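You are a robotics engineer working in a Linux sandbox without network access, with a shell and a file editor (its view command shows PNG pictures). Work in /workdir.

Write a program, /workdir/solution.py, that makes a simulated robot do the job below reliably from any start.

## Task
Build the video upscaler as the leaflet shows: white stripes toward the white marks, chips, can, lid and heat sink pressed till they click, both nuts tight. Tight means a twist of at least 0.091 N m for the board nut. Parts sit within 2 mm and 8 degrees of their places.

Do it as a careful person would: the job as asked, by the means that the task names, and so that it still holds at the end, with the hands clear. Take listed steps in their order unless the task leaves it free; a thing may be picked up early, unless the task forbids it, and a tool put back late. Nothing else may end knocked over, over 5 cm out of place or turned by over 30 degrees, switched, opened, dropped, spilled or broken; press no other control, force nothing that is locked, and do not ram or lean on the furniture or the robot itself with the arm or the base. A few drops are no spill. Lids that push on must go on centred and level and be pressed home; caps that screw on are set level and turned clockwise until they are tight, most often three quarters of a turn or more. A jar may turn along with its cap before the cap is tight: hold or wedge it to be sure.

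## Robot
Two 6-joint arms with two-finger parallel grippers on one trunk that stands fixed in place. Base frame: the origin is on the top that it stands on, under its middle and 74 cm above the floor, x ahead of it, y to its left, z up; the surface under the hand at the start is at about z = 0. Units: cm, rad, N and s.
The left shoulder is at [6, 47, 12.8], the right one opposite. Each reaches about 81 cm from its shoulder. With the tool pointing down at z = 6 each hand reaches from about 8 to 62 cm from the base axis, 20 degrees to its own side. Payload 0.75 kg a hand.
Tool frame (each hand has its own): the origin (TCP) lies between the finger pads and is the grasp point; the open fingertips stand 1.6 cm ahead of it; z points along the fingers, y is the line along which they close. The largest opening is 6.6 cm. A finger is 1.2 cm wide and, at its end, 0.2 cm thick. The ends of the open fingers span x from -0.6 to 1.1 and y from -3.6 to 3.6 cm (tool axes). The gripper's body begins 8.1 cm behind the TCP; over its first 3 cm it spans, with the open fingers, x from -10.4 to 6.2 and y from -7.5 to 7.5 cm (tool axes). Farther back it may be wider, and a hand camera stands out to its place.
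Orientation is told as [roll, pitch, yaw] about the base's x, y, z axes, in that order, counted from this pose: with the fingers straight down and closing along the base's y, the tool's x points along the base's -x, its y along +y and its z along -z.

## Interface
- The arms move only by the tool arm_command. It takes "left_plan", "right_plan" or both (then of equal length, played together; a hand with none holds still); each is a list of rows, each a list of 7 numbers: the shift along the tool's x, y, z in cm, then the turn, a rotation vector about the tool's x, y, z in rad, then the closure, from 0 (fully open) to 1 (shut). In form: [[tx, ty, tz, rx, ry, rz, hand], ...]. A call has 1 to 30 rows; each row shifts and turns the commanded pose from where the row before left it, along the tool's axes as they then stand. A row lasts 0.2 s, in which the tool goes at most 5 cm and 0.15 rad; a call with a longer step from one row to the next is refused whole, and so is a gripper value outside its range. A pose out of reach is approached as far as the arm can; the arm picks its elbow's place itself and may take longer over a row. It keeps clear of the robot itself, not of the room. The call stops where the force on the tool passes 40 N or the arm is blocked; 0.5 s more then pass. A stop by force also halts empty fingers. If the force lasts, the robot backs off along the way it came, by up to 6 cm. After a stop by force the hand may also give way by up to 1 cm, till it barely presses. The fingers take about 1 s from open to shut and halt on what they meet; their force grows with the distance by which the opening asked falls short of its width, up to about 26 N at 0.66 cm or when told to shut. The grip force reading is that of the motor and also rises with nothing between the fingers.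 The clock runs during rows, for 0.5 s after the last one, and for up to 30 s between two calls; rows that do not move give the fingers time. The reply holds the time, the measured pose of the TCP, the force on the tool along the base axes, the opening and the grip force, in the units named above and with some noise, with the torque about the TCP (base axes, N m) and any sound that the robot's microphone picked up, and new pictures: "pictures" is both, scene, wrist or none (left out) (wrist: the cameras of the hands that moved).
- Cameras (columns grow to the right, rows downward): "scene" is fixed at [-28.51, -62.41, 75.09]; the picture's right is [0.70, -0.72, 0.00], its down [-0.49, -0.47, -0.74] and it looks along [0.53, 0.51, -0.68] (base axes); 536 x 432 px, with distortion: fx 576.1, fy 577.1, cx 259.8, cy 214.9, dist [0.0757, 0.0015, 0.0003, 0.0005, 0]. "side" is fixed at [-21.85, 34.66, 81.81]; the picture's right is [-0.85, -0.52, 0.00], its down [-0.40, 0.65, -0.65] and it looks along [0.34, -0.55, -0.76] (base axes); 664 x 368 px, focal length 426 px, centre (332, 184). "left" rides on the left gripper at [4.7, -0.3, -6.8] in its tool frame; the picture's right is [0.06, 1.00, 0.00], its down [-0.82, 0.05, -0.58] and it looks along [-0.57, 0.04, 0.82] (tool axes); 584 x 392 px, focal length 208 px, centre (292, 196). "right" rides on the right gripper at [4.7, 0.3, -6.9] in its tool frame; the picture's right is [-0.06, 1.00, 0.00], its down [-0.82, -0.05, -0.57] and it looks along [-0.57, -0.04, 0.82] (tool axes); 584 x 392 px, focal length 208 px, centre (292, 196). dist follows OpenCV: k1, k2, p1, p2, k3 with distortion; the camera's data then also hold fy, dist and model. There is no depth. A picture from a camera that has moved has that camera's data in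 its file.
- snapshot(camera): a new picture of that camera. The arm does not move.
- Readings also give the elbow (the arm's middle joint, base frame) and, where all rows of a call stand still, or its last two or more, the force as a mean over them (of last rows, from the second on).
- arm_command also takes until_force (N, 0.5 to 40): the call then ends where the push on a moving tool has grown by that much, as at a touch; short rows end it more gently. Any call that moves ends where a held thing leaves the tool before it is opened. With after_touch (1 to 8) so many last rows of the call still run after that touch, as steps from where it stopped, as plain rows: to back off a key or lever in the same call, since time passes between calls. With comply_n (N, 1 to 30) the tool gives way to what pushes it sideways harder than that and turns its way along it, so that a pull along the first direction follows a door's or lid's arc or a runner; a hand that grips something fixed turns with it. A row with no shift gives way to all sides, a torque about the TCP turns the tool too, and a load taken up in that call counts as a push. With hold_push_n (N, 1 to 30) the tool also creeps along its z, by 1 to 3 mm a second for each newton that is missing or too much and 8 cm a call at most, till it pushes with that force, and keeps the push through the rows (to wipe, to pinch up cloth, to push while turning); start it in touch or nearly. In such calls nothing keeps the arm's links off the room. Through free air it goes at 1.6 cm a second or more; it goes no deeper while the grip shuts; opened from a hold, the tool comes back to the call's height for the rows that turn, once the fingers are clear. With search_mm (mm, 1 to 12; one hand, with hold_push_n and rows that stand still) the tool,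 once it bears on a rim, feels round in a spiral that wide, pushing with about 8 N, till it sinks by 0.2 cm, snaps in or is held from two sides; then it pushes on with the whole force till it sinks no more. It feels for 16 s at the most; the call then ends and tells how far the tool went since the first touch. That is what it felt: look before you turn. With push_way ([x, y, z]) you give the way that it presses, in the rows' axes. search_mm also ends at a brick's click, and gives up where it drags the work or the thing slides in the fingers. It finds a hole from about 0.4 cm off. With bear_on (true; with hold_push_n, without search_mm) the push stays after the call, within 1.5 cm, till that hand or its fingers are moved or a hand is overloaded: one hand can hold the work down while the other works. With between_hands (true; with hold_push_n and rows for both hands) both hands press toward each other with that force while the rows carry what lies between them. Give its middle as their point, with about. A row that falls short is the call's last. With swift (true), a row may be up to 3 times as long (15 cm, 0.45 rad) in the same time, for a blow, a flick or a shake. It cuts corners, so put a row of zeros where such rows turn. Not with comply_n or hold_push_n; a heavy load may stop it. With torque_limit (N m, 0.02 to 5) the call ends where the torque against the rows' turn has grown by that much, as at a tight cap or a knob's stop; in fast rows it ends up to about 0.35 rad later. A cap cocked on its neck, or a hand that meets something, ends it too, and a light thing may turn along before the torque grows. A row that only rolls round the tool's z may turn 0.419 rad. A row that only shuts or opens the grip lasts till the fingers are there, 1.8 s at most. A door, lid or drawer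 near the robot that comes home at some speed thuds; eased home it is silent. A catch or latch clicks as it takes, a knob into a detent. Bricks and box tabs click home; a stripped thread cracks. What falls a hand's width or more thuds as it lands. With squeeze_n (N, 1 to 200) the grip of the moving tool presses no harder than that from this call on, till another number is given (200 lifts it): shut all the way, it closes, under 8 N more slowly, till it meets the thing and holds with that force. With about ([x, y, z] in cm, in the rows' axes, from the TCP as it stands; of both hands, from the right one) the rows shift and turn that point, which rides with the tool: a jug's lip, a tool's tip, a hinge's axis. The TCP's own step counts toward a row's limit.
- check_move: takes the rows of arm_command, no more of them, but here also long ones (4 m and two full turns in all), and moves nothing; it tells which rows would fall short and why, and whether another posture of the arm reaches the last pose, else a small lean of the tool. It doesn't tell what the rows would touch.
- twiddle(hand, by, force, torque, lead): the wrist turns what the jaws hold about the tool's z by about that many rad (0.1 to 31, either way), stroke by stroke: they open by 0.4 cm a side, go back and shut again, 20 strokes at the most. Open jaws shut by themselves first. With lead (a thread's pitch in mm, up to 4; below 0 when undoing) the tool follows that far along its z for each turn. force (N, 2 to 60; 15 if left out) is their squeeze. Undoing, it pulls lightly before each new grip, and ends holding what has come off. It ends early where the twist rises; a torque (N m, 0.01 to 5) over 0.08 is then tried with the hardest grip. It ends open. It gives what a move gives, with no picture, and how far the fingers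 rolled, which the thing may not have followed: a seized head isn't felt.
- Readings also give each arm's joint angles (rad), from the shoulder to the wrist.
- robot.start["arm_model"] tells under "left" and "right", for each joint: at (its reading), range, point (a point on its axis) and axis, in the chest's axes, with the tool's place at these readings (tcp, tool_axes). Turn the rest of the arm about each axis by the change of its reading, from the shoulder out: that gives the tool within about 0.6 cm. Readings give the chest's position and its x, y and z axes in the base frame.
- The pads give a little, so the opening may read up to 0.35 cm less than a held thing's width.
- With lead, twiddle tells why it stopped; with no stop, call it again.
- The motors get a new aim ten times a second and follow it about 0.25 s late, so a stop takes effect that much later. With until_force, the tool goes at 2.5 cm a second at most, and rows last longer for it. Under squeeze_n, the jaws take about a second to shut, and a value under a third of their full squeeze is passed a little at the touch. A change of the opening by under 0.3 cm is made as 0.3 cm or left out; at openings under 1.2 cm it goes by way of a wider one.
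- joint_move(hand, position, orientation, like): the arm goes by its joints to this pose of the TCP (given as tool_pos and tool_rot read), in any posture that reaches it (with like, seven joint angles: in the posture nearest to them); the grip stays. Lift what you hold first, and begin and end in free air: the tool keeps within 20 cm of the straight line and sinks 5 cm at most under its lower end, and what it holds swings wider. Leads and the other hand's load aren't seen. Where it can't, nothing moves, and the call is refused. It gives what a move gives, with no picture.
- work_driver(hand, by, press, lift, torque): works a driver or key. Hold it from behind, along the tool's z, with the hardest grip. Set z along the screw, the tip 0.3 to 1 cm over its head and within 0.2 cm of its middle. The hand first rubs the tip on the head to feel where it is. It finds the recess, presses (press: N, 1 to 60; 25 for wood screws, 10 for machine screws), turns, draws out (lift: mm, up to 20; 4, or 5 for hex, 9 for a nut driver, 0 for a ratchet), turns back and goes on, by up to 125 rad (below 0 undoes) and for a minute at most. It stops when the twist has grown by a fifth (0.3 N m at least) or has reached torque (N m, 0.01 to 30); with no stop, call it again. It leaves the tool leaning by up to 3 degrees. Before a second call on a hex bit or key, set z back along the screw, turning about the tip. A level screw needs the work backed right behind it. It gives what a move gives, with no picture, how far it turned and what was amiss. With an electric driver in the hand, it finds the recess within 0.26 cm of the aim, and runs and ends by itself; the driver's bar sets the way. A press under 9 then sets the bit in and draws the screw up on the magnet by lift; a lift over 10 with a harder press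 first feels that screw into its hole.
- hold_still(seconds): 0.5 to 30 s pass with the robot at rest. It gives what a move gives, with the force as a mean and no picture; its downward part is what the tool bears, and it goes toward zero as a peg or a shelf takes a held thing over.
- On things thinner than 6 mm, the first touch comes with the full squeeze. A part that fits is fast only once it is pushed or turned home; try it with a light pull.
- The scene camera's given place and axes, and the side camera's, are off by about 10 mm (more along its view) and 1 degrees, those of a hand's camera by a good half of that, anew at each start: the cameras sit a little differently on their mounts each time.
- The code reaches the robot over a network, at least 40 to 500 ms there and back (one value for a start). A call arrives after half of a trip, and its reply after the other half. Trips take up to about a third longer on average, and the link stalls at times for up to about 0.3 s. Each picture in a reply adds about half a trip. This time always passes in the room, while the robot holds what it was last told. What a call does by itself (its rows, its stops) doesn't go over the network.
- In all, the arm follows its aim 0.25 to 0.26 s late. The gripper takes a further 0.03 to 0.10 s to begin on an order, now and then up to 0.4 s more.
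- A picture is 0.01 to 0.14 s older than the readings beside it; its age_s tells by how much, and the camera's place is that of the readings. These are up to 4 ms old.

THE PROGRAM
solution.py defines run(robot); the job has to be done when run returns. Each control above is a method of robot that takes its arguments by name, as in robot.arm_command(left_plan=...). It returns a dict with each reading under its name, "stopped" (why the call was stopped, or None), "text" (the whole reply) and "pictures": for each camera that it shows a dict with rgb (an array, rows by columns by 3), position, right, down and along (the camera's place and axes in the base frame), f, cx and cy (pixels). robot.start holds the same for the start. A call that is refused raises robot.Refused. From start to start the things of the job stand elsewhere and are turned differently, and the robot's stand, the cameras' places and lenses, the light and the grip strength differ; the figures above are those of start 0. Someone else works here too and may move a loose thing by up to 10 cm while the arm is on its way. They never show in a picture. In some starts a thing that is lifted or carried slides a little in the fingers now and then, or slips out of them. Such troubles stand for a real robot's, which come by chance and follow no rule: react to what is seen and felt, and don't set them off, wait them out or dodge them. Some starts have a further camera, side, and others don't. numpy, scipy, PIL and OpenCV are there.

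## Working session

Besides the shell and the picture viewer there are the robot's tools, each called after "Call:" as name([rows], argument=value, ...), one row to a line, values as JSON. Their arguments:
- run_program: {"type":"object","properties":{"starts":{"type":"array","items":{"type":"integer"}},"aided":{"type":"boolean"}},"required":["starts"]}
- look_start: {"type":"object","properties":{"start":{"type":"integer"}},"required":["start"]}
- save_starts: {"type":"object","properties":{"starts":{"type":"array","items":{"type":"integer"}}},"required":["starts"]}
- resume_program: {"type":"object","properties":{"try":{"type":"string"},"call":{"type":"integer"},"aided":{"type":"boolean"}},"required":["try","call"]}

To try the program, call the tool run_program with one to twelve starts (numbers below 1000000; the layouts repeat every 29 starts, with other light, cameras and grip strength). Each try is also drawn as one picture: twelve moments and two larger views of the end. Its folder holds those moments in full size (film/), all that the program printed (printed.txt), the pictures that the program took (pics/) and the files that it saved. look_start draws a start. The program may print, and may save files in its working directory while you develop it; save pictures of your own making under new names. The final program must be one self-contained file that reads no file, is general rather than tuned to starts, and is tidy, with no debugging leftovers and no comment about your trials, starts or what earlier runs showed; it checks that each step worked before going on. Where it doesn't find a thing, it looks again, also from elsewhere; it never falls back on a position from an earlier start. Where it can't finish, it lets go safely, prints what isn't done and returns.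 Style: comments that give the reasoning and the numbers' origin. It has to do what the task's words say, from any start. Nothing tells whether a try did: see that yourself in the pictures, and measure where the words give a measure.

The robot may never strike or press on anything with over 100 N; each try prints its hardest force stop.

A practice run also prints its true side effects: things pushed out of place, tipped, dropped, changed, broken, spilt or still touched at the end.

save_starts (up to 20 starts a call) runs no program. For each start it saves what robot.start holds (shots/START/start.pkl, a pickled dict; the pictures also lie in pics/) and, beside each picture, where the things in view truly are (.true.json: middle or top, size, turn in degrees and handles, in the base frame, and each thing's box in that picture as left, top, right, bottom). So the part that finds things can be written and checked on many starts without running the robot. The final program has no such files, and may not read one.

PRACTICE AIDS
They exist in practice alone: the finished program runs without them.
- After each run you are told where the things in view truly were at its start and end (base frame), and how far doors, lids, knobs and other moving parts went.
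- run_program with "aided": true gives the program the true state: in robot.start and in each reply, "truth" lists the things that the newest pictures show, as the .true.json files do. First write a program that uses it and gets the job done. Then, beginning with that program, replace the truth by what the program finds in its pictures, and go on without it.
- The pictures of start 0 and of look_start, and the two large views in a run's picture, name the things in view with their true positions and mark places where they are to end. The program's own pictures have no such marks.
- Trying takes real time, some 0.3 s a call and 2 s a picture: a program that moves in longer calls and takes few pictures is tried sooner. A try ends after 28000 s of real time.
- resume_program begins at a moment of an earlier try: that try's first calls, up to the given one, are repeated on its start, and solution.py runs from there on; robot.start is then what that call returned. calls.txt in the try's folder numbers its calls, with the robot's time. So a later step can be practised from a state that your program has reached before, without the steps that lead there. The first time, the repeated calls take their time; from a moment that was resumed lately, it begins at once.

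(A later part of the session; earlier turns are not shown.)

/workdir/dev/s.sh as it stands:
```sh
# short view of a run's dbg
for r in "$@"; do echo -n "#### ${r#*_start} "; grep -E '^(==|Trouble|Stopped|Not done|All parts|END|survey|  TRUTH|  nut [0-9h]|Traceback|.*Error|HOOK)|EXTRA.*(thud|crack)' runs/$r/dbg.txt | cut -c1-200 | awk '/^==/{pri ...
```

Call:
run_program(starts=[100,103,117,118,120,121,122,123,124,125,126,127], aided=true)

```text
start 100: the program ran to its end; ended at 1240 s after 1087 calls; force stops 0; side effects: none; picture: runs/027_start100/film.png
truly, at the start (base frame, cm): upscaler board middle [15.5, -0.2, 1.7], turned -85.0 degrees; output board middle [9.9, -30.8, 1.1], turned -102.0 degrees; long scaler chip middle [20.9, -21.7, 1.2], turned -102.0 degrees; frame store chip middle [16.6, -19.7, 1.2], turned -102.0 degrees; frame store chip middle [12.1, -18.8, 1.2], turned -102.0 degrees; clock can middle [7.9, -17.7, 1.3], turned -102.0 degrees; shield lid middle [7.4, -23.8, 0.8], turned -102.0 degrees; heat sink middle [12.9, -24.9, 1.5], turned -102.0 degrees; board nut middle [19.7, -28.6, 1.0], turned -102.0 degrees; board nut middle [18.7, -33.6, 1.0], turned -102.0 degrees; chip tray middle [13.5, -25.2, 0.7], turned -102.0 degrees
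truly, at the end (base frame, cm): upscaler board middle [15.3, -0.2, 1.7], turned -86.0 degrees; output board middle [15.8, -7.0, 2.9], turned -86.0 degrees; long scaler chip middle [18.9, 5.1, 1.9], turned -86.0 degrees; frame store chip middle [10.8, 5.7, 1.9], turned -86.0 degrees; frame store chip middle [14.8, 6.0, 1.9], turned -86.0 degrees; clock can middle [11.1, -0.1, 2.0], turned -86.0 degrees; shield lid middle [15.1, 0.0, 1.8], turned -86.0 degrees; heat sink middle [19.6, -1.3, 2.9], turned -85.0 degrees; board nut middle [12.7, -0.6, 2.3], turned -121.0 degrees; board nut middle [20.2, -6.6, 3.0], turned -106.0 degrees; chip tray middle [13.5, -25.2, 0.7], turned -102.0 degrees; leaflet middle [40.8, -4.5, 13.3], turned -85.0 degrees

start 103: the program ran to its end; ended at 1452 s after 958 calls; force stops 0; side effects: none; picture: runs/027_start103/film.png
truly, at the start (base frame, cm): upscaler board middle [16.3, 0.2, 1.7], turned -79.0 degrees; output board middle [8.5, -31.8, 1.1], turned -89.0 degrees; long scaler chip middle [17.4, -20.5, 1.2], turned -89.0 degrees; frame store chip middle [12.7, -19.5, 1.2], turned -89.0 degrees; frame store chip middle [8.1, -19.6, 1.2], turned -89.0 degrees; clock can middle [3.7, -19.4, 1.3], turned -89.0 degrees; shield lid middle [4.6, -25.4, 0.8], turned -89.0 degrees; heat sink middle [10.2, -25.4, 1.5], turned -89.0 degrees; board nut middle [17.6, -27.5, 1.0], turned -89.0 degrees; board nut middle [17.7, -32.7, 1.0], turned -89.0 degrees; chip tray middle [10.8, -25.5, 0.7], turned -89.0 degrees; leaflet middle [41.4, -1.2, 13.3], turned -95.0 degrees
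truly, at the end (base frame, cm): upscaler board middle [16.2, 0.5, 1.7], turned -79.0 degrees; output board middle [17.3, -6.2, 2.9], turned -80.0 degrees; long scaler chip middle [19.2, 6.1, 1.9], turned -79.0 degrees; frame store chip middle [15.0, 6.6, 1.9], turned -79.0 degrees; frame store chip middle [11.1, 5.8, 1.9], turned -79.0 degrees; clock can middle [12.0, 0.1, 2.0], turned -79.0 degrees; shield lid middle [15.9, 0.6, 1.8], turned -79.0 degrees; heat sink middle [20.6, -0.1, 2.9], turned -79.0 degrees; board nut middle [21.7, -5.4, 3.0], turned -101.0 degrees; board nut middle [13.1, -7.0, 3.0], turned -103.0 degrees; chip tray middle [10.8, -25.5, 0.7], turned -89.0 degrees; leaflet middle [41.4, -1.2, 13.3], turned -95.0 degrees

start 117: the program ran to its end; ended at 1380 s after 1048 calls; force stops 0; side effects: none; picture: runs/027_start117/film.png
truly, at the start (base frame, cm): upscaler board middle [17.3, 3.8, 1.7], turned -72.0 degrees; output board middle [10.4, -31.8, 1.1], turned -96.0 degrees; long scaler chip middle [20.5, -21.5, 1.2], turned -96.0 degrees; frame store chip middle [16.0, -20.1, 1.2], turned -96.0 degrees; frame store chip middle [11.4, -19.6, 1.2], turned -96.0 degrees; clock can middle [7.0, -19.0, 1.3], turned -96.0 degrees; shield lid middle [7.2, -25.1, 0.8], turned -96.0 degrees; heat sink middle [12.8, -25.6, 1.5], turned -96.0 degrees; board nut middle [20.0, -28.5, 1.0], turned -96.0 degrees; board nut middle [19.5, -33.7, 1.0], turned -96.0 degrees; leaflet middle [42.0, 0.0, 13.3], turned -94.0 degrees; chip tray middle [13.4, -25.9, 0.7], turned -96.0 degrees
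truly, at the end (base frame, cm): upscaler board middle [16.5, 0.5, 1.7], turned -75.0 degrees; output board middle [18.4, -6.1, 2.9], turned -76.0 degrees; long scaler chip middle [19.1, 6.3, 1.9], turned -75.0 degrees; frame store chip middle [11.1, 5.4, 1.9], turned -75.0 degrees; frame store chip middle [14.9, 6.4, 1.9], turned -75.0 degrees; clock can middle [12.4, -0.3, 2.0], turned -75.0 degrees; shield lid middle [16.3, 0.6, 1.8], turned -75.0 degrees; heat sink middle [21.0, 0.2, 2.9], turned -74.0 degrees; board nut middle [22.6, -5.0, 3.0], turned -83.0 degrees; board nut middle [3.9, 6.0, 0.6], turned -120.0 degrees; chip tray middle [10.1, -12.7, 2.7], turned -66.0 degrees; leaflet middle [42.0, 0.0, 13.3], turned -94.0 degrees

start 118: the program ran to its end; ended at 1052 s after 777 calls; force stops 0; side effects: none; picture: runs/027_start118/film.png
truly, at the start (base frame, cm): upscaler board middle [18.4, -0.2, 1.7], turned -75.0 degrees; output board middle [10.6, -31.2, 1.1], turned -90.0 degrees; long scaler chip middle [19.6, -20.0, 1.2], turned -90.0 degrees; frame store chip middle [15.0, -19.0, 1.2], turned -90.0 degrees; frame store chip middle [10.4, -19.0, 1.2], turned -90.0 degrees; clock can middle [6.0, -18.8, 1.3], turned -90.0 degrees; shield lid middle [6.8, -24.8, 0.8], turned -90.0 degrees; heat sink middle [12.4, -24.8, 1.5], turned -90.0 degrees; board nut middle [19.8, -27.0, 1.0], turned -90.0 degrees; board nut middle [19.8, -32.2, 1.0], turned -90.0 degrees; chip tray middle [13.0, -25.0, 0.7], turned -90.0 degrees
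truly, at the end (base frame, cm): upscaler board middle [18.3, -0.2, 1.7], turned -76.0 degrees; output board middle [19.9, -6.7, 2.9], turned -76.0 degrees; long scaler chip middle [20.9, 5.6, 1.9], turned -75.0 degrees; frame store chip middle [12.9, 4.8, 1.9], turned -75.0 degrees; frame store chip middle [16.8, 5.8, 1.9], turned -76.0 degrees; clock can middle [14.1, -0.9, 2.0], turned -75.0 degrees; shield lid middle [18.1, -0.1, 1.8], turned -76.0 degrees; heat sink middle [22.7, -0.5, 2.9], turned -76.0 degrees; board nut middle [24.2, -5.7, 3.0], turned -81.0 degrees; board nut middle [15.7, -7.9, 3.0], turned -77.0 degrees; chip tray middle [13.0, -25.0, 0.7], turned -90.0 degrees; leaflet middle [39.7, -2.8, 13.3], turned -90.0 degrees

start 120: the program ran to its end; ended at 1037 s after 853 calls; force stops 0; side effects: none; picture: runs/027_start120/film.png
truly, at the start (base frame, cm): upscaler board middle [15.8, 0.1, 1.7], turned -96.0 degrees; output board middle [11.4, -31.4, 1.1], turned -87.0 degrees; long scaler chip middle [19.9, -19.8, 1.2], turned -87.0 degrees; frame store chip middle [15.3, -19.0, 1.2], turned -87.0 degrees; frame store chip middle [10.7, -19.2, 1.2], turned -87.0 degrees; clock can middle [6.3, -19.2, 1.3], turned -87.0 degrees; shield lid middle [7.3, -25.2, 0.8], turned -87.0 degrees; heat sink middle [12.9, -24.9, 1.5], turned -87.0 degrees; board nut middle [20.4, -26.8, 1.0], turned -87.0 degrees; board nut middle [20.7, -32.0, 1.0], turned -87.0 degrees; leaflet middle [40.9, 0.2, 13.3], turned -93.0 degrees; chip tray middle [13.6, -25.1, 0.7], turned -87.0 degrees
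truly, at the end (base frame, cm): upscaler board middle [15.8, 0.1, 1.7], turned -97.0 degrees; output board middle [15.0, -6.6, 2.9], turned -97.0 degrees; long scaler chip middle [20.3, 4.6, 1.9], turned -96.0 degrees; frame store chip middle [16.5, 6.3, 1.9], turned -97.0 degrees; frame store chip middle [12.5, 6.7, 1.9], turned -97.0 degrees; clock can middle [11.6, 1.0, 2.0], turned -97.0 degrees; shield lid middle [15.6, 0.3, 1.8], turned -97.0 degrees; heat sink middle [19.8, -1.8, 2.9], turned -96.0 degrees; board nut middle [19.4, -7.1, 3.0], turned -101.0 degrees; board nut middle [10.6, -6.1, 3.0], turned -99.0 degrees; chip tray middle [13.6, -25.1, 0.7], turned -88.0 degrees; leaflet middle [40.9, 0.2, 13.3], turned -93.0 degrees

start 121: the program ran to its end; ended at 1784 s after 1322 calls; force stops 0; side effects: none; picture: runs/027_start121/film.png
truly, at the start (base frame, cm): upscaler board middle [17.1, 1.5, 1.7], turned -91.0 degrees; output board middle [9.5, -30.8, 1.1], turned -84.0 degrees; long scaler chip middle [17.3, -18.8, 1.2], turned -84.0 degrees; frame store chip middle [12.6, -18.3, 1.2], turned -84.0 degrees; frame store chip middle [8.1, -18.7, 1.2], turned -84.0 degrees; clock can middle [3.7, -19.0, 1.3], turned -84.0 degrees; shield lid middle [5.1, -24.9, 0.8], turned -84.0 degrees; heat sink middle [10.6, -24.3, 1.5], turned -84.0 degrees; board nut middle [18.2, -25.8, 1.0], turned -84.0 degrees; board nut middle [18.7, -30.9, 1.0], turned -84.0 degrees; chip tray middle [11.2, -24.4, 0.7], turned -84.0 degrees; leaflet middle [42.7, -4.5, 13.3], turned -97.0 degrees
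truly, at the end (base frame, cm): upscaler board middle [17.7, 3.9, 1.7], turned -101.0 degrees; output board middle [16.4, -2.8, 2.9], turned -101.0 degrees; long scaler chip middle [22.6, 8.0, 1.9], turned -101.0 degrees; frame store chip middle [18.9, 10.0, 1.9], turned -101.0 degrees; frame store chip middle [15.0, 10.7, 1.9], turned -101.0 degrees; clock can middle [13.7, 5.0, 2.0], turned -101.0 degrees; shield lid middle [17.6, 4.1, 1.8], turned -101.0 degrees; heat sink middle [21.6, 1.7, 2.9], turned -101.0 degrees; board nut middle [20.8, -3.6, 3.0], turned -119.0 degrees; board nut middle [12.1, -2.0, 3.0], turned -119.0 degrees; chip tray middle [11.3, -24.4, 0.7], turned -84.0 degrees; leaflet middle [42.7, -4.5, 13.3], turned -97.0 degrees

start 122: the program ran to its end; ended at 992 s after 781 calls; force stops 0; side effects: none; picture: runs/027_start122/film.png
truly, at the start (base frame, cm): upscaler board middle [16.9, -0.3, 1.7], turned -90.0 degrees; output board middle [11.7, -31.5, 1.1], turned -99.0 degrees; long scaler chip middle [22.3, -21.8, 1.2], turned -99.0 degrees; frame store chip middle [17.9, -20.1, 1.2], turned -99.0 degrees; frame store chip middle [13.3, -19.5, 1.2], turned -99.0 degrees; clock can middle [9.0, -18.6, 1.3], turned -99.0 degrees; shield lid middle [8.9, -24.6, 0.8], turned -99.0 degrees; heat sink middle [14.4, -25.5, 1.5], turned -99.0 degrees; board nut middle [21.4, -28.8, 1.0], turned -99.0 degrees; board nut middle [20.6, -33.9, 1.0], turned -99.0 degrees; chip tray middle [15.0, -25.8, 0.7], turned -99.0 degrees
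truly, at the end (base frame, cm): upscaler board middle [16.9, -0.6, 1.7], turned -91.0 degrees; output board middle [16.8, -7.3, 2.9], turned -91.0 degrees; long scaler chip middle [21.0, 4.3, 1.9], turned -91.0 degrees; frame store chip middle [13.0, 5.7, 1.9], turned -91.0 degrees; frame store chip middle [17.0, 5.6, 1.9], turned -92.0 degrees; clock can middle [12.7, -0.1, 2.0], turned -92.0 degrees; shield lid middle [16.7, -0.4, 1.8], turned -91.0 degrees; heat sink middle [21.0, -2.1, 2.9], turned -91.0 degrees; board nut middle [21.1, -7.5, 3.0], turned -112.0 degrees; board nut middle [12.3, -7.3, 3.0], turned -119.0 degrees; chip tray middle [15.0, -25.8, 0.7], turned -99.0 degrees; leaflet middle [40.2, 1.6, 13.3], turned -88.0 degrees

start 123: the program ran to its end; ended at 970 s after 781 calls; force stops 0; side effects: none; picture: runs/027_start123/film.png
truly, at the start (base frame, cm): upscaler board middle [18.9, -1.3, 1.7], turned -95.0 degrees; output board middle [13.1, -31.3, 1.1], turned -87.0 degrees; long scaler chip middle [21.4, -19.6, 1.2], turned -87.0 degrees; frame store chip middle [16.7, -18.9, 1.2], turned -87.0 degrees; frame store chip middle [12.1, -19.1, 1.2], turned -87.0 degrees; clock can middle [7.7, -19.2, 1.3], turned -87.0 degrees; shield lid middle [8.9, -25.1, 0.8], turned -87.0 degrees; heat sink middle [14.5, -24.8, 1.5], turned -87.0 degrees; board nut middle [22.0, -26.6, 1.0], turned -87.0 degrees; board nut middle [22.3, -31.7, 1.0], turned -87.0 degrees; chip tray middle [15.1, -25.0, 0.7], turned -87.0 degrees; leaflet middle [42.2, 1.1, 13.3], turned -90.0 degrees
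truly, at the end (base frame, cm): upscaler board middle [18.9, -0.9, 1.7], turned -94.0 degrees; output board middle [18.3, -7.7, 2.9], turned -94.0 degrees; long scaler chip middle [23.2, 3.8, 1.9], turned -94.0 degrees; frame store chip middle [19.3, 5.3, 1.9], turned -95.0 degrees; frame store chip middle [15.4, 5.6, 1.9], turned -94.0 degrees; clock can middle [14.7, -0.2, 2.0], turned -94.0 degrees; shield lid middle [18.7, -0.7, 1.8], turned -94.0 degrees; heat sink middle [23.0, -2.6, 2.9], turned -94.0 degrees; board nut middle [22.8, -8.0, 3.0], turned -116.0 degrees; board nut middle [14.0, -7.4, 3.0], turned -115.0 degrees; chip tray middle [15.1, -25.0, 0.7], turned -87.0 degrees; leaflet middle [42.2, 1.1, 13.3], turned -90.0 degrees

start 124: the program ran to its end; ended at 956 s after 817 calls; force stops 0; side effects: none; picture: runs/027_start124/film.png
truly, at the start (base frame, cm): upscaler board middle [18.5, 0.6, 1.7], turned -78.0 degrees; output board middle [10.8, -31.9, 1.1], turned -93.0 degrees; long scaler chip middle [20.4, -21.2, 1.2], turned -93.0 degrees; frame store chip middle [15.8, -20.0, 1.2], turned -93.0 degrees; frame store chip middle [11.3, -19.7, 1.2], turned -93.0 degrees; clock can middle [6.9, -19.3, 1.3], turned -93.0 degrees; shield lid middle [7.4, -25.3, 0.8], turned -93.0 degrees; heat sink middle [12.9, -25.6, 1.5], turned -93.0 degrees; board nut middle [20.2, -28.2, 1.0], turned -93.0 degrees; board nut middle [20.0, -33.4, 1.0], turned -93.0 degrees; leaflet middle [42.8, -1.1, 13.3], turned -102.0 degrees; chip tray middle [13.5, -25.8, 0.7], turned -93.0 degrees
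truly, at the end (base frame, cm): upscaler board middle [18.4, 0.6, 1.7], turned -79.0 degrees; output board middle [19.6, -6.0, 2.9], turned -79.0 degrees; long scaler chip middle [21.4, 6.2, 1.9], turned -79.0 degrees; frame store chip middle [17.2, 6.7, 1.9], turned -79.0 degrees; frame store chip middle [13.3, 5.9, 1.9], turned -79.0 degrees; clock can middle [14.2, 0.2, 2.0], turned -79.0 degrees; shield lid middle [18.1, 0.7, 1.8], turned -79.0 degrees; heat sink middle [22.8, 0.0, 2.9], turned -79.0 degrees; board nut middle [15.3, -6.9, 3.0], turned -88.0 degrees; board nut middle [24.0, -5.3, 3.0], turned -87.0 degrees; chip tray middle [13.6, -25.8, 0.7], turned -93.0 degrees; leaflet middle [42.8, -1.1, 13.3], turned -102.0 degrees

start 125: the program ran to its end; ended at 1325 s after 883 calls; force stops 0; side effects: none; picture: runs/027_start125/film.png
truly, at the start (base frame, cm): upscaler board middle [13.3, 10.1, 1.7], turned -92.0 degrees; output board middle [8.4, -28.0, 1.1], turned -84.0 degrees; long scaler chip middle [16.1, -15.9, 1.2], turned -84.0 degrees; frame store chip middle [11.4, -15.4, 1.2], turned -84.0 degrees; frame store chip middle [6.9, -15.9, 1.2], turned -84.0 degrees; clock can middle [2.5, -16.2, 1.3], turned -84.0 degrees; shield lid middle [3.9, -22.1, 0.8], turned -84.0 degrees; heat sink middle [9.5, -21.4, 1.5], turned -84.0 degrees; board nut middle [17.1, -22.8, 1.0], turned -84.0 degrees; board nut middle [17.7, -28.0, 1.0], turned -84.0 degrees; chip tray middle [10.1, -21.6, 0.7], turned -84.0 degrees
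truly, at the end (base frame, cm): upscaler board middle [13.9, 9.6, 1.7], turned -89.0 degrees; output board middle [14.1, 2.8, 2.9], turned -90.0 degrees; long scaler chip middle [17.7, 14.7, 1.9], turned -89.0 degrees; frame store chip middle [13.7, 15.8, 1.9], turned -88.0 degrees; frame store chip middle [9.7, 15.7, 1.9], turned -89.0 degrees; clock can middle [9.7, 9.9, 2.0], turned -88.0 degrees; shield lid middle [13.7, 9.8, 1.8], turned -89.0 degrees; heat sink middle [18.1, 8.3, 2.9], turned -88.0 degrees; board nut middle [18.4, 2.9, 3.0], turned -90.0 degrees; board nut middle [9.6, 2.7, 3.0], turned -111.0 degrees; chip tray middle [10.1, -21.6, 0.7], turned -84.0 degrees; leaflet middle [34.1, 0.7, 13.3], turned -89.0 degrees

start 126: the program ran to its end; ended at 961 s after 797 calls; force stops 0; side effects: none; picture: runs/027_start126/film.png
truly, at the start (base frame, cm): upscaler board middle [15.2, -1.0, 1.7], turned -98.0 degrees; output board middle [9.9, -31.8, 1.1], turned -92.0 degrees; long scaler chip middle [19.3, -20.9, 1.2], turned -92.0 degrees; frame store chip middle [14.8, -19.7, 1.2], turned -92.0 degrees; frame store chip middle [10.2, -19.6, 1.2], turned -92.0 degrees; clock can middle [5.8, -19.2, 1.3], turned -92.0 degrees; shield lid middle [6.3, -25.2, 0.8], turned -92.0 degrees; heat sink middle [11.9, -25.4, 1.5], turned -92.0 degrees; board nut middle [19.2, -27.9, 1.0], turned -92.0 degrees; board nut middle [19.0, -33.1, 1.0], turned -92.0 degrees; chip tray middle [12.5, -25.7, 0.7], turned -92.0 degrees
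truly, at the end (base frame, cm): upscaler board middle [17.5, -1.0, 1.7], turned -93.0 degrees; output board middle [17.1, -7.7, 2.9], turned -93.0 degrees; long scaler chip middle [21.8, 3.8, 1.9], turned -93.0 degrees; frame store chip middle [17.9, 5.2, 1.9], turned -93.0 degrees; frame store chip middle [13.9, 5.4, 1.9], turned -93.0 degrees; clock can middle [13.3, -0.3, 2.0], turned -93.0 degrees; shield lid middle [17.3, -0.8, 1.8], turned -94.0 degrees; heat sink middle [21.6, -2.6, 2.9], turned -93.0 degrees; board nut middle [12.7, -7.5, 3.0], turned -97.0 degrees; board nut middle [21.5, -8.0, 3.0], turned -101.0 degrees; chip tray middle [12.5, -25.7, 0.7], turned -92.0 degrees; leaflet middle [42.3, -2.0, 13.3], turned -88.0 degrees

start 127: the program ran to its end; ended at 1021 s after 856 calls; force stops 0; side effects: none; picture: runs/027_start127/film.png
truly, at the start (base frame, cm): upscaler board middle [16.3, 3.7, 1.7], turned -84.0 degrees; output board middle [8.1, -31.1, 1.1], turned -88.0 degrees; long scaler chip middle [16.7, -19.6, 1.2], turned -88.0 degrees; frame store chip middle [12.1, -18.8, 1.2], turned -88.0 degrees; frame store chip middle [7.5, -18.9, 1.2], turned -88.0 degrees; clock can middle [3.1, -18.9, 1.3], turned -88.0 degrees; shield lid middle [4.1, -24.9, 0.8], turned -88.0 degrees; heat sink middle [9.7, -24.7, 1.5], turned -88.0 degrees; board nut middle [17.2, -26.6, 1.0], turned -88.0 degrees; board nut middle [17.3, -31.8, 1.0], turned -88.0 degrees; chip tray middle [10.3, -24.8, 0.7], turned -88.0 degrees
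truly, at the end (base frame, cm): upscaler board middle [16.2, 4.2, 1.7], turned -84.0 degrees; output board middle [16.9, -2.5, 2.9], turned -84.0 degrees; long scaler chip middle [19.6, 9.6, 1.9], turned -84.0 degrees; frame store chip middle [15.5, 10.4, 1.9], turned -84.0 degrees; frame store chip middle [11.5, 10.0, 1.9], turned -84.0 degrees; clock can middle [11.9, 4.2, 2.0], turned -84.0 degrees; shield lid middle [15.9, 4.4, 1.8], turned -84.0 degrees; heat sink middle [20.5, 3.2, 2.9], turned -84.0 degrees; board nut middle [21.2, -2.1, 3.0], turned -107.0 degrees; board nut middle [12.5, -3.0, 3.0], turned -106.0 degrees; chip tray middle [10.4, -24.8, 0.7], turned -88.0 degrees; leaflet middle [41.2, 1.8, 13.3], turned -78.0 degrees
```

```bash
cd /workdir; ls runs | grep ^027; sh dev/s.sh 027_start100 027_start117 027_start121; wc -l src/*
```

```text
027_start100
027_start103
027_start117
027_start118
027_start120
027_start121
027_start122
027_start123
027_start124
027_start125
027_start126
027_start127
#### 100 (7 0.17 0.63) lo fr fr cl sh he ou bo [n16 z3.988 h-0.02 t0.125] bo Trouble: the board nut has slid in the fingers
  TRUTH 918.9 [('upscal', [15.3, -0.1, 1.7], -86.0, 0), ('board ', [11.4, -7.0, 4.5], -83.0, 1), ('board ', [20.2, -6.5, 3.0], -107.0, 0)]
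Trouble: the board nut is not in the fingers
  TRUTH 989.9 [('upscal', [15.3, -0.2, 1.7], -86.0, 0), ('board ', [12.7, -0.6, 2.3], -121.0, 137), ('board ', [20.2, -6.6, 3.0], -106.0, 0)]
Trouble: the board nut is not to be seen
  TRUTH 1052.7 [('upscal', [15.3, -0.2, 1.7], -86.0, 0), ('board ', [12.7, -0.6, 2.3], -121.0, 137), ('board ', [20.2, -6.6, 3.0], -106.0, 0)]
Trouble: the board nut is not to be seen
  TRUTH 1115.5 [('upscal', [15.3, -0.2, 1.7], -86.0, 0), ('board ', [12.7, -0.6, 2.3], -121.0, 137), ('board ', [20.2, -6.6, 3.0], -106.0, 0)]
Trouble: the board nut is not to be seen
  TRUTH 1176.1 [('upscal', [15.3, -0.2, 1.7], -86.0, 0), ('board ', [12.7, -0.6, 2.3], -121.0, 137), ('board ', [20.2, -6.6, 3.0], -106.0, 0)]
Trouble: the board nut is not to be seen
  TRUTH 1236.6 [('upscal', [15.3, -0.2, 1.7], -86.0, 0), ('board ', [12.7, -0.6, 2.3], -121.0, 137), ('board ', [20.2, -6.6, 3.0], -106.0, 0)]
Stopped: 6 tries have failed
Not done: board nut
END 1240.3
#### 117 (7 0.13 0.64) lo Trouble: the long scaler chip has slid in the fingers
  TRUTH 110.9 [('upscal', [16.5, 0.4, 1.7], -75.0, 0), ('long s', [19.1, 6.1, 3.3], -75.0, 2)]
fr Trouble: the frame store chip has slid in the fingers
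  TRUTH 267.2 [('upscal', [16.5, 0.4, 1.7], -75.0, 0), ('frame ', [16.0, -20.0, 1.2], -96.0, 0), ('frame ', [15.1, 6.1, 3.3], -75.0, 1)]
fr cl sh he ou bo Trouble: stopped in row 10 (right hand): the held thing left the tool; the commanded pose is now the measured one
  TRUTH 786.0 [('upscal', [16.5, 0.4, 1.7], -75.0, 0), ('board ', [20.0, -28.4, 1.0], -96.0, 0), ('board ', [23.7, -16.9, 1.2], 118.0, 42)]
[n16 z4.158 h0.01 t0.119] bo Trouble: the board nut is not in the fingers
  TRUTH 1119.0 [('upscal', [16.5, 0.5, 1.7], -75.0, 0), ('board ', [22.6, -5.0, 3.0], -83.0, 0), ('board ', [3.9, 6.0, 0.6], -120.0, 0)]
Trouble: the board nut is not to be seen
  TRUTH 1169.2 [('upscal', [16.5, 0.5, 1.7], -75.0, 0), ('board ', [22.6, -5.0, 3.0], -83.0, 0), ('board ', [3.9, 6.0, 0.6], -120.0, 0)]
Trouble: the board nut is not to be seen
  TRUTH 1224.2 [('upscal', [16.5, 0.5, 1.7], -75.0, 0), ('board ', [22.6, -5.0, 3.0], -83.0, 0), ('board ', [3.9, 6.0, 0.6], -120.0, 0)]
Trouble: the board nut is not to be seen
  TRUTH 1279.0 [('upscal', [16.5, 0.5, 1.7], -75.0, 0), ('board ', [22.6, -5.0, 3.0], -83.0, 0), ('board ', [3.9, 6.0, 0.6], -120.0, 0)]
Trouble: the board nut is not to be seen
  TRUTH 1329.5 [('upscal', [16.5, 0.5, 1.7], -75.0, 0), ('board ', [22.6, -5.0, 3.0], -83.0, 0), ('board ', [3.9, 6.0, 0.6], -120.0, 0)]
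Trouble: the board nut is not to be seen
  TRUTH 1380.3 [('upscal', [16.5, 0.5, 1.7], -75.0, 0), ('board ', [22.6, -5.0, 3.0], -83.0, 0), ('board ', [3.9, 6.0, 0.6], -120.0, 0)]
Stopped: 6 tries have failed
Stopped: a pose is out of reach
Not done: board nut
END 1380.3
#### 121 (7 0.2 0.71) lo fr fr Trouble: the frame store chip has slid in the fingers
  TRUTH 221.0 [('upscal', [17.1, 1.5, 1.7], -91.0, 0), ('frame ', [17.2, 7.7, 1.9], -91.0, 0), ('frame ', [12.9, 7.5, 3.1], -91.0, 2)]
Trouble: the frame store chip has slid in the fingers
  TRUTH 294.7 [('upscal', [17.1, 1.5, 1.7], -91.0, 0), ('frame ', [17.2, 7.7, 1.9], -91.0, 0), ('frame ', [13.1, 7.7, 3.3], -91.0, 2)]
cl sh he ou bo [n16 z4.065 h0.01 t0.111] bo Trouble: the board nut has slid in the fingers
  TRUTH 1037.6 [('upscal', [17.0, 1.7, 1.7], -91.0, 0), ('board ', [21.3, -5.1, 3.0], -109.0, 0), ('board ', [12.4, -5.0, 4.4], -92.0, 3)]
Trouble: the board nut has slid in the fingers
  TRUTH 1115.0 [('upscal', [17.0, 1.7, 1.7], -91.0, 0), ('board ', [21.3, -5.1, 3.0], -109.0, 0), ('board ', [12.4, -5.1, 4.6], -91.0, 2)]
Trouble: the board nut is not in the fingers
  TRUTH 1468.0 [('upscal', [17.6, 2.8, 1.7], -98.0, 0), ('board ', [21.0, -4.6, 3.0], -116.0, 0), ('board ', [12.3, -3.4, 3.0], -121.0, 0)]
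Trouble: the board nut is not in the fingers
  TRUTH 1611.8 [('upscal', [17.6, 3.5, 1.7], -100.0, 0), ('board ', [20.7, -4.0, 3.0], -118.0, 0), ('board ', [12.0, -2.5, 3.0], -121.0, 0)]
[n0 z4.362 h0.06 t0.107] OK END 1783.5
  118 src/a_geo.py
  214 src/b_see.py
  259 src/c_arm.py
  197 src/d_parts.py
  524 src/e_job.py
 1312 total
```

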